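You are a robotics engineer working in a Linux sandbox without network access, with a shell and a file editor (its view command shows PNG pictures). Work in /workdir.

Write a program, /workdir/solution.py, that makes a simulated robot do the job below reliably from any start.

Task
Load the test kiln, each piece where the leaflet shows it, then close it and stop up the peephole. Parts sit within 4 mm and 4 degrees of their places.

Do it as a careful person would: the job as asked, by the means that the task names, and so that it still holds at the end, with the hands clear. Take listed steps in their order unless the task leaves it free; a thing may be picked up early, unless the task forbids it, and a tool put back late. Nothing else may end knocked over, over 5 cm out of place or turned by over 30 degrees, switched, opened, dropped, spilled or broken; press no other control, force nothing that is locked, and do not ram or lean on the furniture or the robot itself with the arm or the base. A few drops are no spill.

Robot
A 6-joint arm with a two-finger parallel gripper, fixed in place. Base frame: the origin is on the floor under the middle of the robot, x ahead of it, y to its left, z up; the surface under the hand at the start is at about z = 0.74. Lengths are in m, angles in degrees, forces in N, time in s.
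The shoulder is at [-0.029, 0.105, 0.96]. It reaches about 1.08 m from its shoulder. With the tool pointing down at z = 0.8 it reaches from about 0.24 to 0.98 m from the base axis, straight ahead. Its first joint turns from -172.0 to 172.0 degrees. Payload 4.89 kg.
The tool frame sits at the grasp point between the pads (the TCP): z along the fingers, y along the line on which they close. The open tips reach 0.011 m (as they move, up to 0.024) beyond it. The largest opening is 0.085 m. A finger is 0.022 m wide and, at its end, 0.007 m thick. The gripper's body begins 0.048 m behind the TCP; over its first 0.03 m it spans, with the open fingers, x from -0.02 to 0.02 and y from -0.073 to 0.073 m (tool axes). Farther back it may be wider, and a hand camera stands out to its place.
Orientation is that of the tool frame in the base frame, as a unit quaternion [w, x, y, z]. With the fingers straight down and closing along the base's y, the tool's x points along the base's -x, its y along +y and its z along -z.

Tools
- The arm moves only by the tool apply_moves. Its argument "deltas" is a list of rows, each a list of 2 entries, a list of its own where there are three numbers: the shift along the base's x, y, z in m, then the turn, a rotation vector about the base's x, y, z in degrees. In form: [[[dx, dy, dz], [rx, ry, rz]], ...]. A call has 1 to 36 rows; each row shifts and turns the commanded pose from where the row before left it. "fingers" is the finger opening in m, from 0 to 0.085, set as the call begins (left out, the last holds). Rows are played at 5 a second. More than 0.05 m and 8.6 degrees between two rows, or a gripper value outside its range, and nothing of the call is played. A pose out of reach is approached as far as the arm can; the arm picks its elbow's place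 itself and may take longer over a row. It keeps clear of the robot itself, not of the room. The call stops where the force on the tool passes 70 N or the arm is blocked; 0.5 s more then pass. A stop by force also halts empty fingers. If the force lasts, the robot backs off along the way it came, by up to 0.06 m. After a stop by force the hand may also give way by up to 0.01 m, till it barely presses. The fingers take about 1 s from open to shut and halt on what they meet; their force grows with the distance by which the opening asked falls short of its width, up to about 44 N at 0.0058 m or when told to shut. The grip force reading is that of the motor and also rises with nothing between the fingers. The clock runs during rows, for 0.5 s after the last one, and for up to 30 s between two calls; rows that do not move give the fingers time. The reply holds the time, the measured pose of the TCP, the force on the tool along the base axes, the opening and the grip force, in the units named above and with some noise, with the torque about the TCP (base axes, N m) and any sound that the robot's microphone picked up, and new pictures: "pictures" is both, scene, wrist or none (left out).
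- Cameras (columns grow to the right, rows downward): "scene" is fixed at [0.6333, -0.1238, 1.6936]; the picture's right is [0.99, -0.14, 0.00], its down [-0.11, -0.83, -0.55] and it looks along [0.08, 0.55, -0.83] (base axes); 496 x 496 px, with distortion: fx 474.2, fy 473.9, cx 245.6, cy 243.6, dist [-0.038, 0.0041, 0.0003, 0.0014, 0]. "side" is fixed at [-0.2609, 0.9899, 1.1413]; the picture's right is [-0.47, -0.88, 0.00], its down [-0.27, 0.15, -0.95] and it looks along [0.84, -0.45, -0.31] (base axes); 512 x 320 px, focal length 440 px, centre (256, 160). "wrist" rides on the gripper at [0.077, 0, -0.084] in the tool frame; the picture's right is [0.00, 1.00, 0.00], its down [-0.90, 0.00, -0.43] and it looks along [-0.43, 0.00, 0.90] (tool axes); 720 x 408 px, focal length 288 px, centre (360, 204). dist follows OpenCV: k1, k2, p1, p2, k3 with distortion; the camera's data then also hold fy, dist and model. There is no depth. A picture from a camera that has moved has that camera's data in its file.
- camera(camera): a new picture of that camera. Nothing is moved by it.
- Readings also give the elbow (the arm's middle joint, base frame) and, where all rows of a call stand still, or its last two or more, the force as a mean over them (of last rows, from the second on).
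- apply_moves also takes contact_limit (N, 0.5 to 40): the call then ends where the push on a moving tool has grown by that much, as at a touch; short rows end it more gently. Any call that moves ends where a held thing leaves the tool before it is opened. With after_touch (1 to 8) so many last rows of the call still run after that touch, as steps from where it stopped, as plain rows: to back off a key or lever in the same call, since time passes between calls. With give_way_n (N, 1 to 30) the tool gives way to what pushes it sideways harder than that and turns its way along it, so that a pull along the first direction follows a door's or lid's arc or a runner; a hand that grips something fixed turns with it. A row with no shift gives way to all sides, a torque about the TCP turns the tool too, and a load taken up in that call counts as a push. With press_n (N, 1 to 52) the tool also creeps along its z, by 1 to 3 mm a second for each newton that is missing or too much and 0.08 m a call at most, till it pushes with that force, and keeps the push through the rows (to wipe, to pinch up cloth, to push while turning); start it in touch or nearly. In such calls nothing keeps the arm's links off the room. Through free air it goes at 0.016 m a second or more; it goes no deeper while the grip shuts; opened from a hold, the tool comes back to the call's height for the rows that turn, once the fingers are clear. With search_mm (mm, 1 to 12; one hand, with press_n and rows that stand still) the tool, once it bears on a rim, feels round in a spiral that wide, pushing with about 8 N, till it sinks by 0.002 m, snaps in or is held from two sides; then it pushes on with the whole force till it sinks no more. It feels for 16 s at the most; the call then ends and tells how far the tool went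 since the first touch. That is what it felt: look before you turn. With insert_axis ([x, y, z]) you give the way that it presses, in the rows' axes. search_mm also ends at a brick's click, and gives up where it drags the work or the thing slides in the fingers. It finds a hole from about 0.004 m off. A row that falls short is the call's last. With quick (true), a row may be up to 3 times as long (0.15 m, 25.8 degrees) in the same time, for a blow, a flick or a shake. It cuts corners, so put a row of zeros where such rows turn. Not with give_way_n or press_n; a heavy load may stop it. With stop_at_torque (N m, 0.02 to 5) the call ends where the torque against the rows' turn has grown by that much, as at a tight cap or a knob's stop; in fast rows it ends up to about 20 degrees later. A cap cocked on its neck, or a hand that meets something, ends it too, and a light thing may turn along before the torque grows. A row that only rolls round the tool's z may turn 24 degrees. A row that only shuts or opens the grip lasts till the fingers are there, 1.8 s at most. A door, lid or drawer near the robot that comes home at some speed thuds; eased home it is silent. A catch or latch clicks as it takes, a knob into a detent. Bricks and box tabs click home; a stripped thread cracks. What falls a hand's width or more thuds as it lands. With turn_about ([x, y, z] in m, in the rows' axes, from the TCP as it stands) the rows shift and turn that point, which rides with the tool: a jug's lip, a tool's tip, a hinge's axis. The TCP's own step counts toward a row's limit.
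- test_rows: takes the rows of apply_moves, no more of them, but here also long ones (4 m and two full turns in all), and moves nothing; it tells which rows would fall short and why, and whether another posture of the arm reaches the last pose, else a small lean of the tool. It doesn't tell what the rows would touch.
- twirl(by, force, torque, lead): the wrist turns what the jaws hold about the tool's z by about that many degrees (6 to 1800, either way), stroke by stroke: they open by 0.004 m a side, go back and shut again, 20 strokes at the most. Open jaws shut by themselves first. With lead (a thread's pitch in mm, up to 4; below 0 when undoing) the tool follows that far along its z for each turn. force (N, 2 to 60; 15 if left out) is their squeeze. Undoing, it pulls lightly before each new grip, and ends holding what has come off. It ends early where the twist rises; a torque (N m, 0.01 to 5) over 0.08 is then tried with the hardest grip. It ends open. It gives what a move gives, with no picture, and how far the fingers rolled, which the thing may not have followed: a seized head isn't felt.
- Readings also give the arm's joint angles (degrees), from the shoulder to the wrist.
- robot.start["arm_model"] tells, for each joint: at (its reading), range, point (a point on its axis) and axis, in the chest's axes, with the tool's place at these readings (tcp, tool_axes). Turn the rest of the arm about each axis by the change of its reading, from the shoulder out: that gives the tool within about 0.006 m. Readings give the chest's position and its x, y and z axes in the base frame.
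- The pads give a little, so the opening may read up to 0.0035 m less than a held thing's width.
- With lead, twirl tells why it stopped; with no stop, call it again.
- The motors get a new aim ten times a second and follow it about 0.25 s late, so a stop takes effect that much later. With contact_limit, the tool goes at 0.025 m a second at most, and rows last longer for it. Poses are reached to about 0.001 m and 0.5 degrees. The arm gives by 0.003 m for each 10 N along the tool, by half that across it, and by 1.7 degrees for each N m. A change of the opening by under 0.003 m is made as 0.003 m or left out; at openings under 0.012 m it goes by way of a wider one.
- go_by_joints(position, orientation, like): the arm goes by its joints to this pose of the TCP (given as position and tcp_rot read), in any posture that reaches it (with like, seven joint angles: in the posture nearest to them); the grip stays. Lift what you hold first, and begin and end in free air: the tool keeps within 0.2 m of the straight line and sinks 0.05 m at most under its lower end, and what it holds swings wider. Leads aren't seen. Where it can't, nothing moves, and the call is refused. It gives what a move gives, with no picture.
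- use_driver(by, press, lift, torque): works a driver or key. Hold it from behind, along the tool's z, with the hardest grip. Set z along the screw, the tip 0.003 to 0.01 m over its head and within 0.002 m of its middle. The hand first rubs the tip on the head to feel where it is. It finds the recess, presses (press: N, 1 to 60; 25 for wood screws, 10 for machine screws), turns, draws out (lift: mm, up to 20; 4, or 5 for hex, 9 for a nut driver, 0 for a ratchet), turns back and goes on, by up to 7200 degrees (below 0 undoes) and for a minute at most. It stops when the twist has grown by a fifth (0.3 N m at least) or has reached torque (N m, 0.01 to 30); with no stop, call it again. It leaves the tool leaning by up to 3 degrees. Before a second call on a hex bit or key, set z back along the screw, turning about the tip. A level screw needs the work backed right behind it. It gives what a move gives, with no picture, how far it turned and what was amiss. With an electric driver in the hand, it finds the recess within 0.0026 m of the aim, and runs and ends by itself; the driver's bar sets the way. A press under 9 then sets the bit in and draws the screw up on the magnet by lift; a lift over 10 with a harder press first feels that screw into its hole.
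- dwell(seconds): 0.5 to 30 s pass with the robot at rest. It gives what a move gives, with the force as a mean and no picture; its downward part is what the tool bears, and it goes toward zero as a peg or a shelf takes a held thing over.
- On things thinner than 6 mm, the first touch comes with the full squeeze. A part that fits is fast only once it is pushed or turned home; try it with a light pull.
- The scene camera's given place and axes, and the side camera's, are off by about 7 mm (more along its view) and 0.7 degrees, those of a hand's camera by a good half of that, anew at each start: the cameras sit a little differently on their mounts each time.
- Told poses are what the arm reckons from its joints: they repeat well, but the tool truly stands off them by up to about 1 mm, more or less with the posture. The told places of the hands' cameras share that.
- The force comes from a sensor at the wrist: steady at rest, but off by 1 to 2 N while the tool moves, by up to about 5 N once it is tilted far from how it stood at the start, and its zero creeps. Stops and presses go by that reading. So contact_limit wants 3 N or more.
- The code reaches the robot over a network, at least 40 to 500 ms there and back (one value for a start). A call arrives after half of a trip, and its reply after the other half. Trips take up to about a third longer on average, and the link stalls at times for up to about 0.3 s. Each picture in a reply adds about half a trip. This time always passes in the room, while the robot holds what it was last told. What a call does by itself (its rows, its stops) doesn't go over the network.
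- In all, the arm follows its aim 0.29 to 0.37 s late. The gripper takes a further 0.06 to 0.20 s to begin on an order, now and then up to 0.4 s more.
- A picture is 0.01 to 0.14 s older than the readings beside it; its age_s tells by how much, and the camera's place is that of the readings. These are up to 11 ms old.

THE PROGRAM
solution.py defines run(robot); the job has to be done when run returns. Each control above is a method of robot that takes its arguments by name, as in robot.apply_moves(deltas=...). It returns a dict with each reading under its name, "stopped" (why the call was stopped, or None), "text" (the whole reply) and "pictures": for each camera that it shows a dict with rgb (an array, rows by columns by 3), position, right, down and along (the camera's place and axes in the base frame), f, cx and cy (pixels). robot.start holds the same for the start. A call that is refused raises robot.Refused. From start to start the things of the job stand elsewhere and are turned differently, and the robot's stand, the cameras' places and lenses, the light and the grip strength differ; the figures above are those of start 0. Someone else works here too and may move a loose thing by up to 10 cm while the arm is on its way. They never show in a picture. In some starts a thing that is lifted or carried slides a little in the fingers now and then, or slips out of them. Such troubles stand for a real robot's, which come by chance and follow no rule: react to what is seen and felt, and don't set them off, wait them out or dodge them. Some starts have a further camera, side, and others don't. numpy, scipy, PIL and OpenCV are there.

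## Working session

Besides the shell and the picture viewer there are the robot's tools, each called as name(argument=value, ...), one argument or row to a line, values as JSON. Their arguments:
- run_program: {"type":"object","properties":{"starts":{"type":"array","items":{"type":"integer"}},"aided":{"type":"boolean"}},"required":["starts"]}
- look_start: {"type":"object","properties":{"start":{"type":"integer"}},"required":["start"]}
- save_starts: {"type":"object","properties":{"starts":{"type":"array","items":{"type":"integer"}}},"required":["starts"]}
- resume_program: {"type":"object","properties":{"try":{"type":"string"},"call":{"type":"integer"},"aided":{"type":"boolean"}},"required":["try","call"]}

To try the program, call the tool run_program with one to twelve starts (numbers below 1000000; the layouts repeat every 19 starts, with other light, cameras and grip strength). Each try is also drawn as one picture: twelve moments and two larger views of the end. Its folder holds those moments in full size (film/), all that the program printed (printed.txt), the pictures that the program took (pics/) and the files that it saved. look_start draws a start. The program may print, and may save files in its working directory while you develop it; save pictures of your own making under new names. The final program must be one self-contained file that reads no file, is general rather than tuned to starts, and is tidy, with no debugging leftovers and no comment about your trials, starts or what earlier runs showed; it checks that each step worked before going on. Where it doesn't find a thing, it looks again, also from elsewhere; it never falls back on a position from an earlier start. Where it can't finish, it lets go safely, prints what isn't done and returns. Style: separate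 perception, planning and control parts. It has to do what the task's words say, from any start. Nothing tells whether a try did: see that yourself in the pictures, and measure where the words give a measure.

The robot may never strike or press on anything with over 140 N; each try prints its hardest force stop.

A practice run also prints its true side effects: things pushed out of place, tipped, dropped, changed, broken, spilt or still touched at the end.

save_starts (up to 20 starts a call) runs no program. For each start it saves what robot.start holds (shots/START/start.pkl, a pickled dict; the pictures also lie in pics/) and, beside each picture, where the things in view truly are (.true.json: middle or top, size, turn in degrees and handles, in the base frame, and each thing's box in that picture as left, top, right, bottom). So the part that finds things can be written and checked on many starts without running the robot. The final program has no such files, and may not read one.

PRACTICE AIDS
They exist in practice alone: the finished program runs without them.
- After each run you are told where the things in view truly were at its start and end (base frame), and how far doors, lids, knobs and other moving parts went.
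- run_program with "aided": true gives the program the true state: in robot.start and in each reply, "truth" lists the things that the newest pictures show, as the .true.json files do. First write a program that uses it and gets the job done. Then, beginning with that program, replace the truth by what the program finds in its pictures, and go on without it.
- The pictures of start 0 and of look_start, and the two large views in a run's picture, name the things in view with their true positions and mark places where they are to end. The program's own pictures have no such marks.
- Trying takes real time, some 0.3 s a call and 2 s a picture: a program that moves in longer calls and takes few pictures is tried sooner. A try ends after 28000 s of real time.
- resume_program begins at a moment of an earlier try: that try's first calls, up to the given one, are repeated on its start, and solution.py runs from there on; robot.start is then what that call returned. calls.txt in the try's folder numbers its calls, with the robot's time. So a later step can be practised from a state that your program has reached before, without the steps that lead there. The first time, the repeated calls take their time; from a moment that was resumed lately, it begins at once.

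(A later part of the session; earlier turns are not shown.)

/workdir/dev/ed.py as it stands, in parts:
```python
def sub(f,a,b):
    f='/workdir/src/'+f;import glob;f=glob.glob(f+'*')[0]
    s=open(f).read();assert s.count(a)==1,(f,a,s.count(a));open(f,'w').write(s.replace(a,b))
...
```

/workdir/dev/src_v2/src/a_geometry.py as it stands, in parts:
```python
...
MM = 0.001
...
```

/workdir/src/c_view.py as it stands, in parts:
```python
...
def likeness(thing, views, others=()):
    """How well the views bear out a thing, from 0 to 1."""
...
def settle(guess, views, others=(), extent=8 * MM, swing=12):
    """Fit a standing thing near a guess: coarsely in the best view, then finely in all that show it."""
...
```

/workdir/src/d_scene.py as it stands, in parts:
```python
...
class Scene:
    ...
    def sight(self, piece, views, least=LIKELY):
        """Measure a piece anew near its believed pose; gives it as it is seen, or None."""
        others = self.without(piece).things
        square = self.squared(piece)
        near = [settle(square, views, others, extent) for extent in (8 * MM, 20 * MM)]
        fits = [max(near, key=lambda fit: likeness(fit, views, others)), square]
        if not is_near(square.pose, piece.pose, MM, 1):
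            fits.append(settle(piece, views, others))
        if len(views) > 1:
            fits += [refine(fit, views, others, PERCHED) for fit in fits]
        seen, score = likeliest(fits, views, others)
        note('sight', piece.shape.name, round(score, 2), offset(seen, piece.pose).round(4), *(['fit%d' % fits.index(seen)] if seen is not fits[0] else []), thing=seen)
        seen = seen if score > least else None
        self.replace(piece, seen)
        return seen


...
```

```bash
cd /workdir && cat src/g_control.py src/h_job.py; cat dev/t55.py dev/sabotage.py dev/hook.py
```

```text
# ======================================================================================
# Control
# ======================================================================================

class Trouble(Exception):
    """A step went wrong in a way that another attempt may mend."""


def row_between(start, end):
    return [(end[:3, 3] - start[:3, 3]).tolist(), turn_between(start, end).tolist()]


def paced(poses, step):
    """Poses along this way, `step` apart at most, with a soft start and a soft stop."""
    costs = [max(length(b[:3, 3] - a[:3, 3]) / step, length(turn_between(a, b)) / 7.5, 1e-6)
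             for a, b in itertools.pairwise(poses)]
    marks = np.r_[0, np.cumsum(costs)]
    for count in itertools.count(1):
        speeds = np.minimum(np.minimum(np.arange(1, count + 1), np.arange(count, 0, -1)) / 3, 1)
        if speeds.sum() >= marks[-1]:
            break
    places = np.interp(np.cumsum(speeds) / speeds.sum() * marks[-1], marks, np.arange(len(poses)))
    legs = np.minimum(places.astype(int), len(poses) - 2)
    return [blend(poses[leg], poses[leg + 1], place - leg) for leg, place in zip(legs, places)]


class Arm:
    """Moves, grips and pictures.

    `aim` is the pose that the motors have been told, `idle` the force reading before the last touch.
    """

    STILL = [[0, 0, 0], [0, 0, 0]]
    MOST_ROWS = 36
    GIVE = 0.25 * MM  # for each newton

    def __init__(self, robot):
        self.robot = robot
        self.reading = robot.start
        self.aim, self.idle = self.pose, self.force
        self.lens = Lens(robot.start["pictures"]["wrist"], self.pose)

    @property
    def pose(self):
        pose = shift(self.reading["position"])
        pose[:3, :3] = Rotation.from_quat(np.roll(self.reading["tcp_rot"], -1)).as_matrix()
        return pose

    @property
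    def opening(self):
        return self.reading["gripper_width"]

    @property
    def force(self):
        return np.array(self.reading["wrist_force"])

    def call(self, rows, **options):
        """Play rows; tells whether they were stopped."""
        try:
            self.reading = self.robot.apply_moves(deltas=rows, **options)
        except self.robot.Refused as refusal:
            raise Trouble(f"a move was refused: {refusal}") from refusal
        if self.reading["stopped"]:
            self.aim = self.pose
        return bool(self.reading["stopped"])

    def play(self, poses, **options):
        """Go through poses, a row each, until the last or a stop; tells whether there was a stop."""
        rows = [row_between(a, b) for a, b in itertools.pairwise([self.aim, *poses])]
        for first in range(0, len(rows), self.MOST_ROWS):
            if self.call(rows[first:first + self.MOST_ROWS], **options):
                return True
        # The aim is drawn toward the reading, which takes out sag and drift but not every jitter.
        self.aim = blend(poses[-1], self.pose, 0.3 if is_near(self.pose, poses[-1], 1.2 * MM, 0.8) else 1)
        return False

    def follow(self, poses, step=0.02, **options):
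        """Go through the poses in free air and end precisely at the last."""
        goal = poses[-1]
        for _ in range(3):
            if self.play(paced([self.aim, *poses], step), **options):
                raise Trouble(f"a move was {self.reading['stopped'].split(';')[0]}")
            if is_near(self.pose, goal, 1.2 * MM, 0.8) or not is_near(self.pose, goal, 0.03, 10):
                break
            poses = [goal]
        if not is_near(self.pose, goal, 4 * MM, 2):
            raise Trouble("the arm did not get to its pose")

    def feel(self, goal, limit, beyond=0.0, engagement=0.0):
        """Go straight to a pose, and `beyond` it, until a touch; gives how far short the tool ends.

        The last millimetres go slowly; over an `engagement` the tool also gives way to the sides,
        so that a chamfer can guide it.
        """
        way, self.idle = unit(goal[:3, 3] - self.aim[:3, 3]), self.force
        options, step = ({"give_way_n": 1}, 0.5 * MM) if engagement else ({}, MM)

        def short():
            return float((goal[:3, 3] - self.pose[:3, 3]) @ way)

        def advance(distance, pace, **more):
            count = int(np.ceil(distance / pace))
            poses = [shift(way * distance * (row + 1) / count) @ self.aim for row in range(count)]
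            stopped = bool(poses) and self.play(poses, contact_limit=limit, **more)
            return stopped or (self.idle - self.force) @ way > 0.7 * limit

        touched = advance(short() - engagement - 4 * MM, 5 * MM)
        for _ in range(4):
            if not touched and short() + beyond > MM:
                touched = advance(min(short() + beyond, self.MOST_ROWS * step), step, **options)
        if "left the tool" in (self.reading["stopped"] or ""):
            raise Trouble("the piece has slipped out")
        return short()

    def feel_round(self, way):
        """Press along a direction and feel round for a hole."""
        self.call([self.STILL] * 2, press_n=6, search_mm=5, insert_axis=unit(way).tolist())
        self.aim = self.pose

    def ease(self, planned, pivot):
        """Turn the hand about a point to its planned orientation, and shift it till little pushes on it."""
        self.play([turn(turn_between(self.pose, planned), pivot) @ self.aim] * 3)
        for _ in range(3):
            push = self.force - self.idle
            if length(push) > 0.8:
                self.play([shift(self.GIVE * push) @ self.aim] * 3)

    def set_fingers(self, opening):
        self.call([self.STILL] * 4, fingers=float(opening))

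    def look(self):
        self.call([self.STILL], pictures="wrist")
        return View(self.reading["pictures"]["wrist"], self.lens, self.pose, self.opening)


class Loader:
    """Does the leaflet's steps one after the other, checks each, and mends what goes wrong."""

    MOST_ATTEMPTS = 8   # for one step
    MOST_MOVES = 10     # for one step, with those that clear its way
    SQUEEZE = 8 * MM

    # Outlooks over the table, in the kiln's frame: x, y, heading, distance, lean.
    ROUND = [(-0.3, 0.17, 10, 0.46, 22), (-0.4, -0.16, 0, 0.42, 3), (0, -0.17, 0, 0.42, 3),
             (0.4, -0.16, 0, 0.42, 3), (0.33, 0.15, -10, 0.46, 22), (0, 0.2, 0, 0.47, 24)]
    SECOND_ROUND = [(-0.2, 0.1, -40, 0.42, 5), (-0.5, 0.1, 30, 0.42, 15), (-0.35, -0.15, 70, 0.42, 0),
                    (0, -0.15, 70, 0.42, 0), (0, -0.15, -70, 0.42, 0), (0.35, -0.15, -70, 0.42, 0),
                    (0.5, 0.1, -30, 0.42, 15), (0.2, 0.1, 40, 0.42, 5)]

    def __init__(self, robot):
        self.arm = Arm(robot)
        self.kinematics = Kinematics(robot.start)
        self.scene = self.planner = self.hold = self.doubted = None

    def work(self):
        self.survey()
        attempts, step = Counter(), STEPS[0]
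        while attempts[step] < self.MOST_ATTEMPTS:
            try:
                self.regain()
                step = self.scene.next_step()
                if step is None or step.covers or attempts[step]:
                    self.check_kiln(step)
                if step is None:
                    return
                self.load(step)
            except Trouble as trouble:
                print(f"{step.shape.name if step else 'last check'}: {trouble}")
            attempts[step] += 1
        raise Trouble("too many attempts")

    def withdraw(self):
        """Put down anything still held, if need be right below the hand, and take the hand clear."""
        if self.is_holding():
            with contextlib.suppress(Trouble):
                self.set_aside()
        if self.is_holding():
            self.arm.feel(shift((self.scene.level - self.arm.aim[2, 3]) * Z) @ self.arm.aim, 5)
            self.arm.set_fingers(self.hold.width + PLACE_ROOM)
        if self.scene and self.arm.aim[2, 3] < self.scene.level + 0.25:
            self.arm.feel(shift(0.1 * Z) @ self.arm.aim, 10)

    # ---- getting about and looking

    def go(self, pose, opening=WIDEST_OPENING):
        held = self.hold and self.hold.thing
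        poses = None if pose is None else self.planner.route(self.arm.aim, pose, opening, held)
        if poses is None:
            raise Trouble("there is no clear way")
        if held:
            self.arm.follow(poses, 0.03)
        else:
            self.arm.follow(poses, 0.045, fingers=float(opening))

    def look_from(self, outlooks):
        """Pictures from those of the outlooks (target, heading, distance, lean) that can be got to."""
        views = []
        for outlook in outlooks:
            try:
                self.go(self.planner.outlook(*outlook))
                views.append(self.arm.look())
            except Trouble as trouble:
                print(f"an outlook is left out: {trouble}")
        return views

    def over_table(self, outlooks):
        kiln = self.scene.kiln.pose
        return [(apply(kiln, (x, y, 0)), bearing(kiln[:, 1]) + heading, distance, lean)
                for x, y, heading, distance, lean in outlooks]

    def around(self, point, distance=0.3, veer=35, lean=8):
        """Two outlooks on a point, from the kiln's front left and front right."""
        return [(point, bearing(self.scene.kiln.pose[:, 1]) + side, distance, lean) for side in (-veer, veer)]

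    def kiln_guesses(self):
        """Places at which to look for the kiln: what the fixed cameras suggest, then all round."""
        pictures, hand = self.arm.robot.start["pictures"], self.arm.pose[:3, 3]
        for name in ("scene", "side"):
            if name in pictures:
                yield from (kiln for _, kiln in guess_kiln(View(pictures[name], Lens(pictures[name])), hand))
        for veer in (0, 25, -25):
            yield Thing(KILN, turn((bearing(hand) + veer) * Z) @ standing_at(0.7, 0, TABLE_Z, 0))

    def find_kiln(self):
        """Find the kiln base and calibrate the hand's camera on it; gives the views of it."""
        for guess in self.kiln_guesses():
            self.scene = Scene(guess)
            self.planner = Planner(self.kinematics, self.scene)
            self.arm.lens.mount = np.eye(4)
            views = self.look_from([(guess.middle, bearing(guess.middle), 0.38, 0)])
            found = views and guess_kiln(views[0], self.arm.pose[:3, 3])
            note('kiln', [round(support, 2) for support, _ in found])
            support, kiln = max(found, key=lambda entry: entry[0], default=(0, None))
            if support < 0.9 * LIKELY:
                continue
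            kiln = self.scene.kiln = face_front(kiln, views)
            views += self.look_from((kiln.middle, bearing(kiln.pose[:, 1]) + veer, 0.28, lean)
                                    for veer, lean in ((-135, -15), (-65, 0), (65, 0), (135, -15)))
            kiln = self.scene.kiln = face_front(calibrate(kiln, views), views)
            note('calibrated', [round(edge_support(kiln, view)[0], 2) for view in views])
            if len(views) > 2 and np.mean([edge_support(kiln, view)[0] for view in views]) > LIKELY:
                return views
        self.scene = None
        raise Trouble("the kiln is nowhere to be seen")

    def survey(self):
        views = self.find_kiln()
        self.arm.lens.grey = measure_grey(self.scene.kiln, views)
        views += self.look_from(self.over_table(self.ROUND))
        self.scene.kiln = calibrate(self.scene.kiln, views)
        self.scene.take_stock(views)
        note('survey', self.scene.kiln.pose[:3, 3].round(4), round(bearing(self.scene.kiln.pose[:, 0]), 2), len(views), len(self.scene.pieces), len(self.scene.cards), scene=self.scene)
        if self.scene.missing:
            self.search()

    def search(self):
        """Look for missing pieces: where they were last, then over the table, then from other sides."""
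        spots = [(*piece.middle[:2], self.scene.level + 0.04) for piece in self.scene.lost]
        rounds = [self.around(np.array(spot), 0.33) for spot in spots]
        for outlooks in rounds + [self.over_table(self.SECOND_ROUND), self.over_table(self.ROUND)]:
            views = self.look_from(outlooks)
            if views:
                self.scene.find_missing(views)
            if not self.scene.missing:
                break
        self.scene.lost = []

    def regain(self):
        """After a setback, put down what is still in the fingers and find what has gone astray."""
        if self.is_holding():
            self.set_aside()
        elif self.hold:
            self.scene.lost.append(self.hold.thing.moved(self.arm.pose))
            self.hold = None
        if self.scene.lost:
            self.search()

    def check_kiln(self, step):
        """See that the steps before this one (None: all steps) still hold, as far as they can be seen.

        Before the wall section goes on, the camera also looks under the shelves.
        """
        middle, below = self.scene.kiln.middle + (0.04 if step else 0.09) * Z, step is WALL_STEP
        views = self.look_from(self.around(middle) + (self.around(middle, 0.28, 75, 45)[::-1] if below else []))
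        doubted = []
        for piece in filter(None, map(self.scene.placed, reversed(STEPS))):
            covered = self.planner.without(piece).in_the_way(piece)
            if (below or not covered) and self.scene.doubts(piece, views, covered):
                doubted.append(piece)
        for piece in doubted:
            if piece in self.scene.pieces:
                self.uncover(piece)
                self.scene.sight(piece, self.near_views(piece), 0.5 * LIKELY)
        if self.scene.next_step() is not step:
            raise Trouble("something in the kiln is out of place")

    def near_views(self, piece):
        """Pictures of a piece from near by, from either side and from the front."""
        distance = 0.16 + piece.shape.radius
        views = self.look_from([*self.around(piece.middle, distance, 55, 10),
                                (piece.middle, bearing(self.scene.kiln.pose[:, 1]), distance, 28)])
        if not views:
            raise Trouble(f"the {piece.shape.name} cannot be looked at")
        return views

    # ---- handling

    def is_holding(self):
        return self.hold is not None and self.arm.opening > self.hold.width - 0.7 * self.SQUEEZE

    def load(self, step):
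        """Bring a piece to a step's place, and see that it is there."""
        if not self.scene.piece_for(step):
            self.search()
        for _ in range(self.MOST_MOVES):
            if self.scene.placed(step):
                note('placed', step.shape.name, (offset(self.scene.placed(step), self.scene.target(step)) / (MM, 1)).round(1))
                return
            piece, target = self.scene.piece_for(step), self.scene.target(step)
            if not piece:
                raise Trouble("it is nowhere to be seen")
            move = self.planner.next_move(piece, target)
            if not move:
                self.draw_in(piece)
                continue
            final = (offset(Thing(step.shape, move.target), target) < step.slack).all()
            note('move', move.piece.shape.name, round(move.cost, 1), round(move.grip.cost, 1), self.kinematics.joints(move.pick).round(), '' if final else 'relay')
            self.carry(move, step.engagement if final else 0.0)

    def uncover(self, piece):
        """Set aside whatever lies over a piece."""
        for _ in range(self.MOST_MOVES):
            move = self.planner.without(piece).in_the_way(piece) and self.planner.next_move(piece)
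            if not move:
                return
            note('move', move.piece.shape.name, round(move.cost, 1), 'uncover')
            self.carry(move)

    def carry(self, move, engagement=0.0):
        try:
            if self.pick(move):
                self.put(move.target, engagement)
        except Trouble:
            if not self.hold:
                self.planner.shunned.append(move.pick)
            raise

    def draw_in(self, piece):
        """Pull nearer a wall section that no grip serves; any other such piece is to be found anew."""
        haul = piece.shape is WALL and self.planner.without(piece).haul(piece)
        if not haul:
            self.scene.replace(piece, None)
            raise Trouble("no grip serves")
        hook, pull = haul
        back = shift(-HOVER * hook[:3, 2])
        self.go(back @ hook, 0)
        if self.arm.feel(hook, 6) < 2.5 * MM:
            short = self.arm.feel(shift(pull) @ hook, 15)
            note('haul', round(short / MM, 1), self.arm.reading['wrist_force'], self.kinematics.joints(hook).round())
        drawn = piece.moved(shift(0.75 * (self.arm.pose - hook)[:3, 3] * (1, 1, 0)))
        self.arm.follow([back @ self.arm.aim])
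        self.scene.replace(piece, drawn)
        if not self.scene.sight(drawn, self.near_views(drawn)):
            raise Trouble("it is not where it was drawn to")

    def pick(self, move):
        """Take a piece up; False if it isn't quite where it was believed, so that a new plan is due.

        A piece that looks wrong in the fingers is let go and measured again, once for each step.
        """
        piece, width, step = move.piece, move.grip.width, self.scene.next_step()
        way = self.planner.without(piece).way_out(piece)
        out, hover = shift(way), shift(unit(way) * min(length(way), HOVER))
        self.go(out @ move.pick, width + PICK_ROOM)
        if length(way) > HOVER:
            self.arm.follow([hover @ move.pick])
        seen = self.scene.sight(piece, [self.arm.look()])
        if not seen or (offset(seen, piece.pose) > (5 * MM, 4)).any() or self.scene.next_step() is not step:
            self.arm.follow([out @ move.pick])
            if seen:
                return False
            raise Trouble(f"the {piece.shape.name} is not where it was")
        tool = aligned(seen, piece.pose).pose @ inverse(piece.pose) @ move.pick
        self.arm.follow([hover @ tool])
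        met = self.arm.feel(tool, 6) > 2.5 * MM
        if not met:
            self.arm.set_fingers(width - self.SQUEEZE)
            note('grip', round(self.arm.opening / MM, 1), self.arm.reading['finger_force'], self.arm.reading['wrist_force'], ((self.arm.pose - tool)[:3, 3] / MM).round(1))
        if met or abs(self.arm.opening - width + MM) > 4.5 * MM:
            self.scene.replace(seen, None)
            self.let_go(width + PICK_ROOM, out @ tool)
            raise Trouble("the fingers met something" if met else "the fingers did not shut on the piece")
        hold = Hold(Thing(piece.shape, inverse(move.grip.tool)), width)
        if hold.watch(self.arm.look(), self.scene.without(seen).things) < LIKELY and self.doubted is not step:
            self.doubted = step
            self.let_go(width + PICK_ROOM, out @ tool)
            return False
        self.scene.pieces.remove(seen)
        self.hold = hold
        self.arm.follow([out @ tool])
        return True

    def put(self, target, engagement=0.0):
        """Set the held piece down at a pose, let go once it is borne there, and see how it sits."""
        piece, width = Thing(self.hold.thing.shape, target), self.hold.width
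        way = self.planner.way_out(piece)
        out, sideways = shift(way), way[2] == 0
        self.go(out @ target @ inverse(self.hold.thing.pose), width)
        for attempt in range(3):
            self.hold.watch(self.arm.look(), self.scene.things)
            if not self.is_holding():
                raise Trouble("the piece has slipped out")
            tool = target @ inverse(self.hold.thing.pose)
            self.arm.follow([out @ tool])
            short = self.arm.feel(tool, 8 if engagement else 5, 8 * MM, engagement)
            if sideways and attempt > 0 and short > 3.5 * MM:
                self.arm.feel_round(-way)
                short = (self.arm.pose - tool)[:3, 3] @ unit(way)
            note('touch', round(short / MM, 1), self.arm.reading['wrist_force'], round(self.arm.opening / MM, 1), ((self.arm.pose - tool)[:3, 3] @ target[:3, :3] / MM).round(1))
            if short < (3.5 * MM if sideways or attempt == 0 else 0.01):
                break
            self.arm.follow([shift(way - short * unit(way)) @ self.arm.aim])
        else:
            raise Trouble("the piece does not go home")
        if sideways:
            self.arm.ease(tool, apply(target, PEG_MIDDLE))
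        self.hold = None
        self.scene.pieces.append(piece)
        self.let_go(width + PLACE_ROOM, shift(way - short * unit(way)) @ self.arm.aim)
        if sideways:
            self.square(piece, tool, width, way)
        elif not self.scene.sight(piece, [self.arm.look()]):
            raise Trouble(f"the {piece.shape.name} is not as it was put")

    def let_go(self, opening, retreat):
        """Open the fingers a little, and wide once the hand has drawn back."""
        self.arm.set_fingers(opening)
        self.arm.follow([retreat])
        self.arm.set_fingers(WIDEST_OPENING)

    def square(self, bung, tool, width, way):
        """The bung can roll about its peg as it is let go; if it has, grip it again where it sits."""
        target = bung.pose
        for _ in range(self.MOST_ATTEMPTS):
            views = self.near_views(bung)
            bung = self.scene.sight(bung, views)
            if not bung:
                raise Trouble("the bung is not as it was put")
            seated = refine(bung, views, self.scene.without(bung).things, IN_PEEPHOLE, target @ shift(PEG_MIDDLE))
            aside = (apply(inverse(target) @ seated.pose, PEG_MIDDLE) - PEG_MIDDLE)[0]
            note('square', round(aside / MM, 1), (turn_between(target, seated.pose) @ target[:3, :3]).round(1), ((seated.middle - apply(target, BUNG.middle)) @ target[:3, :3] / MM).round(1), len(views), thing=seated)
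            if abs(turn_between(target, seated.pose) @ target[:3, 1]) < 1.3:
                return
            again = shift(aside * target[:3, 0]) @ tool
            self.go(shift(way) @ again, width + PICK_ROOM)
            if self.arm.feel(again, 6) < 2.5 * MM:
                self.arm.set_fingers(width - self.SQUEEZE)
                self.arm.ease(again, apply(target, PEG_MIDDLE))
            self.let_go(width + PLACE_ROOM, shift(way) @ self.arm.aim)

    def set_aside(self):
        """Put the held piece on a free place on the table."""
        grip = Grip(inverse(self.hold.thing.pose), self.hold.width, 0)
        move = self.planner.aside(self.hold.thing.moved(self.arm.pose), [(0, grip, self.arm.pose)])
        if not move:
            raise Trouble("there is no place to put it down")
        self.put(move.target)


def run(robot):
    loader = Loader(robot)
    try:
        loader.work()
        print("The kiln is loaded and closed, and the peephole is stopped.")
    except Trouble as trouble:
        steps = loader.scene.open_steps() if loader.scene else STEPS
        print(f"Given up ({trouble}). Not in place: {', '.join(step.shape.name for step in steps)}.")
        try:
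            loader.withdraw()
        except Trouble as further:
            print(f"The hand could not be taken clear: {further}")
exec(open('/workdir/dev/lib.py').read())
note=lambda *a,**k: print('   ',*a)
for run,i in (('033_start221',48),('033_start224',29),('033_start225',29),('033_start226',56)):
    R=Run(run);sc,P,_=state(R,R.shots[i]['n']-1);p=R.things(i-1)[-1];p=min(sc.pieces,key=lambda t:length(t.middle-p.middle))
    sc.sight(p,[R.view(i)]);p=sc.pieces[-1]
    t0=time.time();s=sc.without(p);s.find_missing([R.view(i+1),R.view(i+2)]);print(run,(apply(inverse(sc.kiln.pose),p.middle)/MM).round(),round(time.time()-t0,1))
R=Run('033_start227');sc,P,_=state(R,131);p=sc.pieces[[t.shape is PROP and t.top<sc.level+.02 for t in sc.pieces].index(True)]
wall=[t for t in sc.pieces if t.shape is WALL][0];T=sc.target(STEPS[3])
print('gap',clearance(p.shell,[wall]),'picks',len(P.without(p).picks(p)),'without wall',len(P.without(p).without(wall).picks(p)),'move',bool(P.without(p).without(wall).move(p,T)),'wall rests',len(P.without(wall).rests(wall)),len(P.without(wall).picks(wall)),bool(P.next_move(wall)))
grid([topview(sc.kiln,sc.things)],1,'/workdir/view/a.png')

# ---- dev only: topple the first prop, the second prop and the cone pack once, to practise the recovery
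_put = Loader.put
_done = set()
def _toppling_put(self, target, engagement=0.0):
    shape, step = self.hold.thing.shape, self.scene.next_step()
    if shape in FALLS and step.shape is shape and step not in _done:
        _done.add(step)
        thing = self.hold.thing.moved(self.arm.pose)
        way = unit((self.scene.kiln.middle - thing.middle) * (1, 1, 0)) * 0.02
        poses = [shift(way) @ turn(s * (55 if shape is PROP else 60) * thing.pose[:3, 0], thing.middle) @ self.arm.aim for s in (1, -1)]
        poses.sort(key=lambda p: -(p[:3, 2] @ self.scene.kiln.pose[:3, 1]))
        for pose in poses:
            if self.kinematics.reaches(pose) and clearance(self.planner.body(pose, 0.06), self.scene.things) > 0.005 and self.planner.body(pose, 0.06)[:, 2].min() > self.scene.level + 0.01:
                self.arm.follow([pose]); self.arm.set_fingers(0.07); self.arm.follow([shift(0.06 * Z) @ pose]); self.arm.set_fingers(0.0)
                raise Trouble("toppled for practice")
    if shape is BOWL: _put(self, target); raise Trouble("enough") from setattr(self, "MOST_ATTEMPTS", 0)
    _put(self, target, engagement)
Loader.put = _toppling_put

# ---- dev hook
import pickle, traceback, time
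_notes = []
def note(*a, thing=None, scene=None):
    _notes.append((_L.n, len(_L.shots) - 1, ' '.join(map(str, a)), thing and (thing.shape.name, thing.pose), scene and [(t.shape.name, t.pose) for t in scene.things]))
class _Log:
    def __init__(s, robot): s._r = robot; s.start = robot.start; s.Refused = robot.Refused; s.shots = []; s.last = robot.start; s.n = 0; s.calls = []
    def __getattr__(s, name):
        f = getattr(s._r, name)
        def call(**kw):
            r = f(**kw); s.n += 1
            if 'position' in r: s.last = r
            s.calls.append((s.n, name, kw, {k: v for k, v in r.items() if k != 'pictures'}))
            if r.get('stopped') and 'contact_limit' not in kw or 'sound' in r: note('!!', r.get('stopped'), r.get('sound'))
            for cam, p in (r.get('pictures') or {}).items():
                s.shots.append(dict(cam=cam, pic=p, n=s.n, r={k: s.last[k] for k in ('position', 'tcp_rot', 'gripper_width', 't')}, truth=r.get('truth')))
            return r
        return call
_run = run
_print = print
def print(*a): note('PRINT', *a); _print(*a)
_Arm_init = Arm.__init__
def _init(self, robot): _Arm_init(self, robot); _L.lens = self.lens
Arm.__init__ = _init
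def run(robot):
    global _L
    _L = _Log(robot); t0 = time.process_time()
    try: _run(_L)
    except Exception: note(traceback.format_exc()); _print(traceback.format_exc()[-400:])
    finally:
        note('cpu', round(time.process_time() - t0), 'sim', _L.last['t'], 'pictures', len(_L.shots))
        for s in _L.shots: s['pic'] = {**s['pic'], 'rgb': None}
        pickle.dump(dict(start={k: v for k, v in robot.start.items() if k != 'pictures'}, shots=_L.shots, notes=_notes, calls=_L.calls, mount=_L.lens.mount, seat=_L.lens.seat, grey=_L.lens.grey), open('log.pkl', 'wb'))
        open('notes.txt', 'w').write('\n'.join(f'{n} p{i} {t}' for n, i, t, _, _ in _notes) + '\n')
```

```bash
cd /workdir && cat dev/ed.py dev/build.sh dev/sum.sh && python - <<'E'
exec(open('/workdir/dev/ed.py').read())
sub('d','''        near = [settle(square, views, others, extent) for extent in (8 * MM, 20 * MM)]
        fits = [max(near, key=lambda fit: likeness(fit, views, others)), square]
''','''        near = [settle(square, views, others, *scope) for scope in ((0, 0), (8 * MM, 12), (20 * MM, 12))]
        fits = [max(near, key=lambda fit: likeness(fit, views, others))]
''')
E
export OMP_NUM_THREADS=1 OPENBLAS_NUM_THREADS=1; python dev/t55.py | head -30; cat dev/lib.py
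```

```text
def sub(f,a,b):
    f='/workdir/src/'+f;import glob;f=glob.glob(f+'*')[0]
    s=open(f).read();assert s.count(a)==1,(f,a,s.count(a));open(f,'w').write(s.replace(a,b))
def between(f,a,b,new):
    import glob;f=glob.glob('/workdir/src/'+f+'*')[0];s=open(f).read();assert s.count(a)==1,(f,a,s.count(a));i=s.index(a);j=s.index(b,i) if b else len(s);open(f,'w').write(s[:i]+new+s[j:])
#!/bin/sh
cd /workdir && cat src/*.py dev/hook.py > solution.py && python -c "import solution" && rm -rf __pycache__
#!/bin/sh
# short digest of a batch's notes
for d in /workdir/runs/$1_start*; do python - "$d" <<'P'
import sys,re
d=sys.argv[1];L=open(d+'/notes.txt').read().splitlines();out=[]
for l in L:
    w=l.split(' ',2)
    if len(w)<3: out.append(l);continue
    p,t=w[1],w[2];num=[float(x) for x in re.findall(r'-?\d+\.?\d*(?:e[-+]\d+)?',t)]
    k=t.split()[0]
    if k=='PRINT' and 'loaded and closed' not in t or k in('!!','Traceback'): out.append(p+' '+t[:90])
    elif k=='placed' and (num[0]>1.9 or num[1]>2): out.append(p+' '+t)
    elif k=='sight' and (num[0]<.62 or num[1]>.0035): out.append(p+' '+t)
    elif k=='found' and num[0]<.58: out.append(p+' '+t[:60])
    elif k=='doubt?' and (num[1]<.55 or num[2]>.0015): out.append(p+' '+t)
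    elif k=='hold' and (num[1]<.45 or 'SLID' in t and max(map(abs,num[2:5]))>2.5): out.append(p+' '+t)
    elif k=='touch' and abs(num[0])>2.5: out.append(p+' '+t)
    elif k=='move' and 'relay' in t: out.append(p+' '+t[:28]+' relay')
    elif k=='cpu': out.append(t)
print(d.split('_')[-1]+':',' | '.join(re.sub(r'\s+',' ',o) for o in out))
P
done
    sight prop 0.94 [2.2000e-03 2.7577e+00]
    found prop 0.9 [-0.438 -0.164  0.06 ] 90
033_start221 [-439. -163.   60.] 2.1
    sight prop 0.51 [2.5000e-03 9.7429e+00]
    found prop 0.81 [-0.353 -0.169  0.06 ] 90
033_start224 [-356. -168.   60.] 1.8
    sight prop 0.85 [0.0029 1.2519]
    found prop 0.81 [-0.39  -0.117  0.06 ] 90
033_start225 [-392. -115.   60.] 2.0
    sight prop 0.63 [2.3000e-03 3.9824e+00]
    found prop 0.84 [-0.31  -0.166  0.06 ] 90
033_start226 [-309. -169.   60.] 2.2
gap 0.02185662669162633 picks 0 without wall 4 move True wall rests 0 145 True
import glob, pickle, json, sys, time
for _f in sorted(glob.glob('/workdir/src/*.py')): exec(compile(open(_f).read(), _f, 'exec'))
def note(*a,**k): pass
def quat_pose(r):
    q=r['tcp_rot'];T=shift(r['position']);T[:3,:3]=Rotation.from_quat([q[1],q[2],q[3],q[0]]).as_matrix();return T
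def grid(ims,n,f):
    ims=list(ims)
    while len(ims)%n: ims.append(ims[0]*0)
    cv2.imwrite(f,np.vstack([np.hstack(ims[j:j+n]) for j in range(0,len(ims),n)])[...,::-1].clip(0,255).astype(np.uint8))
def overlay(view,things,others=(),k=1,col=(0,255,255)):
    im=cv2.resize(view.image.clip(0,255).astype(np.uint8),None,fx=k,fy=k,interpolation=cv2.INTER_CUBIC)
    for t in things:
        for p in Outline(t,view,[o for o in others if o is not t]).pixels: cv2.circle(im,tuple(((p*k-.5)*16).astype(int)),9,col,-1,cv2.LINE_AA,4)
    return im
def zoom(view,thing,others=(),size=240,scale=1.5,label=''):
    c=view.project(thing.middle);k=size/2/(scale*max(thing.shape.radius,thing.shape.height/2)/view.pixel_size(thing.middle))
    M=np.array([[-k,0,size/2+k*(c[0]-.5)],[0,-k,size/2+k*(c[1]-.5)]]);im=cv2.warpAffine(view.image.clip(0,255).astype(np.uint8),M,(size,size),flags=cv2.INTER_CUBIC)
    for q in Outline(thing,view,others).pixels: cv2.circle(im,tuple(((M@[q[0]-.5,q[1]-.5,1])*16).astype(int)),10,(0,255,255),-1,cv2.LINE_AA,4)
    cv2.putText(im,label,(3,14),0,.45,(255,255,0),1);return im
def load(run,lens=None):
    start,shots=pickle.load(open(f'/workdir/runs/{run}/log.pkl','rb'));lens=lens or Lens()
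    return start,[View(s['pic'],lens,quat_pose(s['r']),s['r']['gripper_width']) for s in shots if s['cam']=='wrist']
def truth(n):
    d={}
    import os
    for f in glob.glob(f'/workdir/shots/{n%19}/pics/*.true.json'):
        for t in json.load(open(f))['things']: d[(t['name'],tuple(t['centre']))]=t
    return list(d.values())
SH={'kiln prop':PROP,'kiln shelf':SHELF,'pink unfired dish':PINK_DISH,'yellow unfired dish':YELLOW_DISH,'blue unfired cup':CUP,'green unfired vase':VASE,'purple unfired bowl':BOWL,'witness cone pack':CONE_PACK,'kiln wall section':WALL,'kiln lid':LID,'peephole bung':BUNG}
def true_things(n): return [Thing(SH[t['name']],standing_at(*t['centre'][:2],TABLE_Z,t['yaw'])) for t in truth(n) if t['name'] in SH]
def calibrated(n):
    cal=pickle.load(open('/workdir/dev/cal.pkl','rb'));start,V=load(f'007_start{n}');V[0].lens.mount=cal[n][1];return start,V,Thing(KILN,cal[n][0])
def err(t,T):
    o=min((o for o in T if o.shape is t.shape),key=lambda o:length(o.middle-t.middle),default=None)
    if o is None: return 0,0
    return length(o.middle-t.middle)/MM, wrap(bearing(t.pose[:,0])-bearing(o.pose[:,0]),t.shape.symmetry) if t.shape.symmetry else 0
NAMES={s.name:s for s in (KILN,PINK_DISH,YELLOW_DISH,CUP,VASE,BOWL,PROP,SHELF,CONE_PACK,WALL,LID,BUNG,LEAFLET,PLAN_CARD)}
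class Run:
    def __init__(s,run):
        s.dir=glob.glob(f'/workdir/runs/*{run}')[0];s.__dict__.update(pickle.load(open(s.dir+'/log.pkl','rb')));s.lens=Lens.__new__(Lens);s.lens.seat=s.__dict__.get('seat',inverse(quat_pose(s.shots[0]['r']))@Lens(s.shots[0]['pic']).seat);s.lens.mount=s.mount;s.lens.grey=s.grey
        s.files=sorted(glob.glob(s.dir+'/pics/*_wrist.png'),key=lambda f:int(f.split('/')[-1].split('_')[0]))[1:]
        s.shots=[x for x in s.shots if x['cam']=='wrist']
        sc=[n[4] for n in s.notes if n[4]];s.scene=[Thing(NAMES[a],p) for a,p in sc[0]] if sc else None
    def view(s,i):
        sh=s.shots[i];return View({**sh['pic'],'rgb':cv2.imread(s.files[i])[...,::-1]},s.lens,quat_pose(sh['r']),sh['r']['gripper_width'])
    def things(s,i): return [Thing(NAMES[n[3][0]],n[3][1]) for n in s.notes if n[1]==i and n[3]]
def topview(k,things,extra=(),s=700):
    im=np.full((int(.7*s),int(1.3*s),3),255,np.uint8);f=lambda P:np.int32((apply(inverse(k.pose),P)[:,:2]*(1,-1)+(.65,.38))*s)
    for t in things:
        for so in t.shape.bulk: cv2.polylines(im,[cv2.convexHull(f(apply(t.pose,so.corners)))],True,(0,0,0),1,cv2.LINE_AA)
    for P in extra:
        for q in f(P): cv2.circle(im,tuple(map(int,q)),1,(255,0,0),-1)
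    return im
def state(R,call):
    """Scene as believed at a call of a run (roughly: pieces in the hand stay where they were taken)."""
    T=list(R.scene);held=cur=None
    for n,i,t,th,_ in R.notes:
        if n>call: break
        if th and (t.startswith('sight') or t.startswith('found') and i>11):
            q=Thing(NAMES[th[0]],th[1]);old=held if held and held.shape is q.shape else min((o for o in T if o.shape is q.shape),key=lambda o:length(o.middle-q.middle))
            T[T.index(old)]=cur=q;held=None
        if t.startswith('hold'): held=cur
    sc=Scene(T[0]);sc.cards=[t for t in T if t.shape in(LEAFLET,PLAN_CARD)];sc.pieces=[t for t in T[1:] if t not in sc.cards];sc.ends=(-.596,.596)
    c=np.vstack([t.corners for t in R.scene if t.shape not in(LEAFLET,PLAN_CARD)]);c=apply(inverse(sc.kiln.pose),c)[:,:2];sc.worktop=c.min(0),c.max(0)
    return sc,Planner(Kinematics(R.start),sc),held
```

```bash
cd /workdir && sh dev/build.sh && cat dev/sabotage.py >> solution.py
```

```text
(no output)
```

run_program(
  starts=[224,225,226,228],
  aided=true,
)

```text
start 224: the program ran to its end; ended at 529 s after 163 calls; force stops 0; side effects: none; picture: runs/034_start224/film.png
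truly, at the start (base frame, m): kiln prop middle [0.292, 0.666, 0.759], turned -53.0 degrees; kiln shelf middle [0.416, 0.625, 0.744], turned -44.0 degrees; kiln prop middle [0.376, 0.88, 0.759], turned -104.0 degrees; kiln shelf middle [0.472, 0.566, 0.744], turned -55.0 degrees; pink unfired dish middle [0.512, 0.46, 0.751], turned -16.0 degrees; yellow unfired dish middle [0.612, 0.335, 0.751], turned 79.0 degrees; blue unfired cup middle [0.717, 0.359, 0.759], turned -156.0 degrees; green unfired vase middle [0.784, 0.252, 0.761], turned -155.0 degrees; purple unfired bowl middle [0.888, 0.404, 0.754], turned -45.0 degrees; witness cone pack middle [0.775, 0.166, 0.758], turned 159.0 degrees; kiln wall section middle [0.539, 0.785, 0.795], turned -46.0 degrees; kiln lid middle [0.995, 0.236, 0.766], turned -127.0 degrees; peephole bung middle [0.906, 0.09, 0.752], turned -75.0 degrees
truly, at the end (base frame, m): kiln prop middle [0.714, 0.559, 0.802], turned 135.0 degrees; kiln shelf middle [0.416, 0.625, 0.744], turned -44.0 degrees; kiln prop middle [0.41, 0.863, 0.749], turned -125.0 degrees; kiln shelf middle [0.472, 0.566, 0.744], turned -55.0 degrees; pink unfired dish middle [0.657, 0.545, 0.794], turned -24.0 degrees; yellow unfired dish middle [0.701, 0.502, 0.794], turned 19.0 degrees; blue unfired cup middle [0.717, 0.359, 0.759], turned -156.0 degrees; green unfired vase middle [0.784, 0.252, 0.761], turned -155.0 degrees; purple unfired bowl middle [0.888, 0.404, 0.754], turned -45.0 degrees; witness cone pack middle [0.775, 0.166, 0.758], turned 159.0 degrees; kiln wall section middle [0.539, 0.785, 0.795], turned -46.0 degrees; kiln lid middle [0.995, 0.236, 0.766], turned -127.0 degrees; peephole bung middle [0.906, 0.09, 0.752], turned -75.0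 degrees; test kiln leaflet middle [0.911, 0.756, 0.873], turned -48.0 degrees
prop: toppled for practice
prop: toppled for practice
prop: no grip serves
prop: no grip serves
prop: no grip serves
prop: no grip serves
prop: no grip serves
prop: no grip serves
prop: no grip serves
Given up (too many attempts). Not in place: prop, shelf, shelf, green vase, blue cup, cone pack, purple bowl, wall section, lid, bung.

start 225: the program ran to its end; ended at 723 s after 317 calls; force stops 0; side effects: none; picture: runs/034_start225/film.png
truly, at the start (base frame, m): kiln prop middle [0.393, 0.773, 0.759], turned -43.0 degrees; kiln shelf middle [0.451, 0.6, 0.744], turned -39.0 degrees; kiln prop middle [0.348, 0.681, 0.759], turned -30.0 degrees; kiln shelf middle [0.648, 0.657, 0.744], turned 102.0 degrees; pink unfired dish middle [0.769, 0.316, 0.751], turned -94.0 degrees; yellow unfired dish middle [0.597, 0.372, 0.751], turned 80.0 degrees; blue unfired cup middle [0.887, 0.101, 0.759], turned 90.0 degrees; green unfired vase middle [0.711, 0.239, 0.761], turned 180.0 degrees; purple unfired bowl middle [0.501, 0.544, 0.754], turned 147.0 degrees; witness cone pack middle [1.028, 0.134, 0.758], turned -121.0 degrees; kiln wall section middle [0.553, 0.874, 0.795], turned -32.0 degrees; kiln lid middle [0.982, 0.293, 0.766], turned 135.0 degrees; peephole bung middle [0.913, 0.163, 0.752], turned 64.0 degrees
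truly, at the end (base frame, m): kiln prop middle [0.678, 0.454, 0.802], turned -45.0 degrees; kiln shelf middle [0.738, 0.463, 0.825], turned -45.0 degrees; kiln prop middle [0.749, 0.525, 0.802], turned 135.0 degrees; kiln shelf middle [0.688, 0.512, 0.825], turned 135.0 degrees; pink unfired dish middle [0.692, 0.51, 0.794], turned -57.0 degrees; yellow unfired dish middle [0.736, 0.466, 0.794], turned 8.0 degrees; blue unfired cup middle [0.711, 0.537, 0.849], turned 6.0 degrees; green unfired vase middle [0.762, 0.486, 0.851], turned -179.0 degrees; purple unfired bowl middle [0.666, 0.489, 0.844], turned 178.0 degrees; witness cone pack middle [0.715, 0.439, 0.848], turned -45.0 degrees; kiln wall section middle [0.553, 0.874, 0.795], turned -32.0 degrees; kiln lid middle [0.982, 0.293, 0.766], turned 135.0 degrees; peephole bung middle [0.913, 0.163, 0.752], turned 64.0 degrees; test kiln leaflet middle [0.925, 0.664, 0.873], turned -49.0 degrees
prop: toppled for practice
prop: toppled for practice
prop: the prop is not where it was
shelf: the fingers met something
purple bowl: enough
Given up (too many attempts). Not in place: wall section, lid, bung.

start 226: the program ran to its end; ended at 880 s after 312 calls; force stops 0; side effects: none; picture: runs/034_start226/film.png
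truly, at the start (base frame, m): kiln prop middle [0.208, 0.658, 0.759], turned 133.0 degrees; kiln shelf middle [0.481, 0.633, 0.744], turned -51.0 degrees; kiln prop middle [0.327, 0.686, 0.759], turned 151.0 degrees; kiln shelf middle [0.442, 0.474, 0.744], turned -159.0 degrees; pink unfired dish middle [0.834, 0.1, 0.751], turned -165.0 degrees; yellow unfired dish middle [0.711, 0.325, 0.751], turned -112.0 degrees; blue unfired cup middle [0.728, 0.241, 0.759], turned 131.0 degrees; green unfired vase middle [0.533, 0.382, 0.761], turned -38.0 degrees; purple unfired bowl middle [0.846, 0.372, 0.754], turned -109.0 degrees; witness cone pack middle [0.799, 0.171, 0.758], turned -35.0 degrees; kiln wall section middle [0.461, 0.87, 0.795], turned 27.0 degrees; kiln lid middle [0.962, 0.262, 0.766], turned 147.0 degrees; peephole bung middle [0.873, 0.033, 0.752], turned -153.0 degrees
truly, at the end (base frame, m): kiln prop middle [0.607, 0.453, 0.802], turned 135.0 degrees; kiln shelf middle [0.668, 0.463, 0.825], turned -45.0 degrees; kiln prop middle [0.679, 0.524, 0.802], turned 135.0 degrees; kiln shelf middle [0.619, 0.512, 0.825], turned 135.0 degrees; pink unfired dish middle [0.621, 0.51, 0.794], turned -84.0 degrees; yellow unfired dish middle [0.665, 0.467, 0.794], turned -95.0 degrees; blue unfired cup middle [0.642, 0.536, 0.849], turned 117.0 degrees; green unfired vase middle [0.692, 0.487, 0.851], turned -58.0 degrees; purple unfired bowl middle [0.596, 0.489, 0.844], turned -83.0 degrees; witness cone pack middle [0.645, 0.439, 0.848], turned 135.0 degrees; kiln wall section middle [0.461, 0.87, 0.795], turned 27.0 degrees; kiln lid middle [0.962, 0.262, 0.766], turned 147.0 degrees; peephole bung middle [0.873, 0.033, 0.752], turned -153.0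 degrees; test kiln leaflet middle [0.882, 0.702, 0.873], turned -58.0 degrees
prop: toppled for practice
prop: toppled for practice
cone pack: toppled for practice
purple bowl: enough
Given up (too many attempts). Not in place: wall section, lid, bung.

start 228: the program ran to its end; ended at 437 s after 154 calls; force stops 0; side effects: none; picture: runs/034_start228/film.png
truly, at the start (base frame, m): kiln prop middle [0.279, 0.693, 0.759], turned -51.0 degrees; kiln shelf middle [0.428, 0.6, 0.744], turned -33.0 degrees; kiln prop middle [0.294, 0.756, 0.759], turned -37.0 degrees; kiln shelf middle [0.559, 0.716, 0.744], turned -69.0 degrees; pink unfired dish middle [0.462, 0.507, 0.751], turned 83.0 degrees; yellow unfired dish middle [0.915, 0.125, 0.751], turned -119.0 degrees; blue unfired cup middle [0.666, 0.334, 0.759], turned 7.0 degrees; green unfired vase middle [0.6, 0.371, 0.761], turned -80.0 degrees; purple unfired bowl middle [0.796, 0.455, 0.754], turned 132.0 degrees; witness cone pack middle [0.755, 0.244, 0.758], turned 66.0 degrees; kiln wall section middle [0.459, 0.925, 0.795], turned 78.0 degrees; kiln lid middle [0.937, 0.351, 0.766], turned 155.0 degrees; peephole bung middle [0.836, 0.23, 0.752], turned 45.0 degrees
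truly, at the end (base frame, m): kiln prop middle [0.385, 0.65, 0.8], turned 61.0 degrees; kiln shelf middle [0.428, 0.6, 0.744], turned -33.0 degrees; kiln prop middle [0.294, 0.756, 0.759], turned -37.0 degrees; kiln shelf middle [0.559, 0.716, 0.744], turned -69.0 degrees; pink unfired dish middle [0.622, 0.581, 0.794], turned 105.0 degrees; yellow unfired dish middle [0.666, 0.537, 0.794], turned -139.0 degrees; blue unfired cup middle [0.666, 0.334, 0.759], turned 7.0 degrees; green unfired vase middle [0.6, 0.371, 0.761], turned -80.0 degrees; purple unfired bowl middle [0.796, 0.455, 0.754], turned 132.0 degrees; witness cone pack middle [0.755, 0.244, 0.758], turned 66.0 degrees; kiln wall section middle [0.459, 0.925, 0.795], turned 78.0 degrees; kiln lid middle [0.937, 0.351, 0.766], turned 155.0 degrees; peephole bung middle [0.836, 0.23, 0.752], turned 45.0 degrees; test kiln leaflet middle [0.831, 0.755, 0.873], turned -49.0 degrees
prop: toppled for practice
prop: the prop is not where it was
prop: no grip serves
prop: no grip serves
prop: no grip serves
prop: no grip serves
prop: no grip serves
prop: no grip serves
Given up (too many attempts). Not in place: prop, prop, shelf, shelf, green vase, blue cup, cone pack, purple bowl, wall section, lid, bung.
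```

```bash
cd /workdir && sh dev/sum.sh 034 | cut -c1-1500 | head; sed -n '/toppled/,$p' runs/034_start228/notes.txt | head -30; cat dev/t53.py | head -40
```

```text
start224: p20 PRINT prop: toppled for practice | p30 PRINT prop: toppled for practice | p34 PRINT prop: no grip serves | p38 PRINT prop: no grip serves | p42 PRINT prop: no grip serves | p46 PRINT prop: no grip serves | p50 PRINT prop: no grip serves | p54 PRINT prop: no grip serves | p58 PRINT prop: no grip serves | p58 PRINT Given up (too many attempts). Not in place: prop, shelf, shelf, green vase, blue cup | cpu 166 sim 529.0 pictures 59
start225: p20 PRINT prop: toppled for practice | p24 move prop 31.8 20 [ 41. 5 relay | p34 PRINT prop: toppled for practice | p38 move prop 2283.2 20 [ 69. 7 relay | p40 move prop 2174.1 20 [ 69. 7 relay | p42 hold prop 0.28 0.43 [ 0.1 -0.3 -1.2] [ 0.1 -0.2 -0.1]  | p43 hold prop 0.2 0.77 [1.5 8.5 4.5] [ 0.3 2.4 -10.2] SLID | p44 sight prop 0.88 [0.0171 2.9861] | p46 sight prop 0.49 [0.0161 0.1994] | p46 PRINT prop: the prop is not where it was | p57 PRINT shelf: the fingers met something | p85 PRINT purple bowl: enough | p85 PRINT Given up (too many attempts). Not in place: wall section, lid, bung. | cpu 94 sim 722.5 pictures 86
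start226: p20 PRINT prop: toppled for practice | p24 move prop 31.8 20 [ 42. 5 relay | p35 PRINT prop: toppled for practice | p39 move prop 30.7 20 [ 47. 40. relay | p61 sight green vase 0.81 [0.0036 0.0009] | p71 PRINT cone pack: toppled for practice | p83 PRINT purple bowl: enough | p83 PRINT Given up (too many attempts). Not in place: wall section, lid, bung. | cpu 96 sim 880.0 pictures 84
start228: p20 PRINT prop: toppled for practice | p24 move prop 33.0 20 [ 43. 4 relay | p29 sight prop 0.63 [7.90000e-03 1.73521e+01] | p30 sight prop 0.76 [6.0000e-03 8.4855e+00] | p31 sight prop 0.58 [2.2000e-03 9.5966e+00] | p32 sight prop 0.39 [ 0.0215 12.2157] | p32 PRINT prop: the prop is not where it was | p36 PRINT prop: no grip serves | p40 PRINT prop: no grip serves | p44 PRINT prop: no grip serves | p48 PRINT prop: no grip serves | p52 PRINT prop: no grip serves | p56 PRINT prop: no grip serves | p56 PRINT Given up (too many attempts). Not in place: prop, prop, shelf, shelf, green vase, bl | cpu 126 sim 437.2 pictures 57
68 p20 PRINT prop: toppled for practice
73 p22 found prop 0.88 [-0.328 -0.13   0.009] 90
77 p24 doubt? yellow dish 2 0.8 [0. 0.]
77 p24 doubt? pink dish 2 0.74 [0. 0.]
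77 p24 move prop 33.0 20 [  43.   48.   84.  125.   56. -103.] relay
79 p25 sight prop 0.94 [0.001  0.1063]
83 p25 grip 38.1 27.6 [1.4, -0.8, -0.7] [-0.3 -0.1 -0.1]
84 p26 hold prop 0.29 0.93 [-1.1  0.1 -0.1] [ 0.  -0.3 -0. ] 
87 p27 hold prop 0.89 0.89
90 p27 touch -0.6 [-3.9, 2.6, 3.1] 38.1 [-0.6 -0.6 -0.1]
94 p28 sight prop 0.93 [0.0006 0.5764]
94 p28 move prop 4.6 2.5 [ 52.  52. 113. 226.  88.  -1.] 
96 p29 sight prop 0.63 [7.90000e-03 1.73521e+01]
97 p29 move prop 4.6 2.5 [ 45.  52. 115. 223.  67. -14.] 
99 p30 sight prop 0.76 [6.0000e-03 8.4855e+00]
100 p30 move prop 4.7 2.5 [ 41.  51. 115. 219.  57. -22.] 
102 p31 sight prop 0.58 [2.2000e-03 9.5966e+00]
103 p31 move prop 4.9 2.5 [ 38.  50. 114. 211.  47. -33.] 
105 p32 sight prop 0.39 [ 0.0215 12.2157]
106 p32 PRINT prop: the prop is not where it was
110 p34 found prop 0.87 [-0.248 -0.118  0.06 ] 90
114 p36 doubt? yellow dish 2 0.82 [0. 0.]
114 p36 doubt? pink dish 2 0.74 [0. 0.]
114 p36 PRINT prop: no grip serves
118 p38 found prop 0.88 [-0.248 -0.118  0.06 ] 90
122 p40 doubt? yellow dish 2 0.78 [0. 0.]
122 p40 doubt? pink dish 2 0.72 [0. 0.]
122 p40 PRINT prop: no grip serves
126 p42 found prop 0.88 [-0.248 -0.118  0.06 ] 90
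130 p44 doubt? yellow dish 2 0.82 [0. 0.]
# offline: fallen pieces at random places
exec(open('/workdir/dev/t33.py').read())
rng=np.random.default_rng(int(sys.argv[1]))
for trial in range(int(sys.argv[2])):
    n=int(rng.integers(19));sc,P,here=layout(n);shape=(PROP,CONE_PACK)[trial%3==2]
    k=[i for i,s in enumerate(STEPS) if s.shape is shape][int(rng.integers(2)) if shape is PROP else 0]
    for st in STEPS[:k]: sc.replace(sc.piece_for(st),Thing(st.shape,sc.target(st)))
    p=sc.piece_for(STEPS[k])
    while True:
        at=p.middle+rng.uniform(0,.8)*(sc.kiln.middle-p.middle)+rng.normal(0,.025,3)
        q=Thing(shape,standing_at(*at,bearing(p.pose[:,0])+rng.normal(0,40))@FALLS[shape][int(rng.integers(len(FALLS[shape])))]).resting(sc.level)
        if clearance(q.shell,sc.without(p).things)>.003 and apply(inverse(sc.kiln.pose),q.middle)[1]>-.2: break
    if shape is PROP and not k%2: o=[t for t in sc.pieces if t.shape is PROP and t is not p][0];sc.replace(o,Thing(PROP,sc.target(STEPS[3])))
    sc.replace(p,q);before=copy.copy(sc);t0=time.time();o,_=step(sc,P,STEPS[k],here)
    print(n,shape.name,(apply(inverse(sc.kiln.pose),q.middle)/MM).round(),trial,round(time.time()-t0),o,flush=True)
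    if 'NO' in o or 'LOOP' in o: pickle.dump((n,k,[(t.shape.name,t.pose) for t in before.pieces]),open(f'/tmp/fall{sys.argv[1]}_{trial}.pkl','wb'))
```

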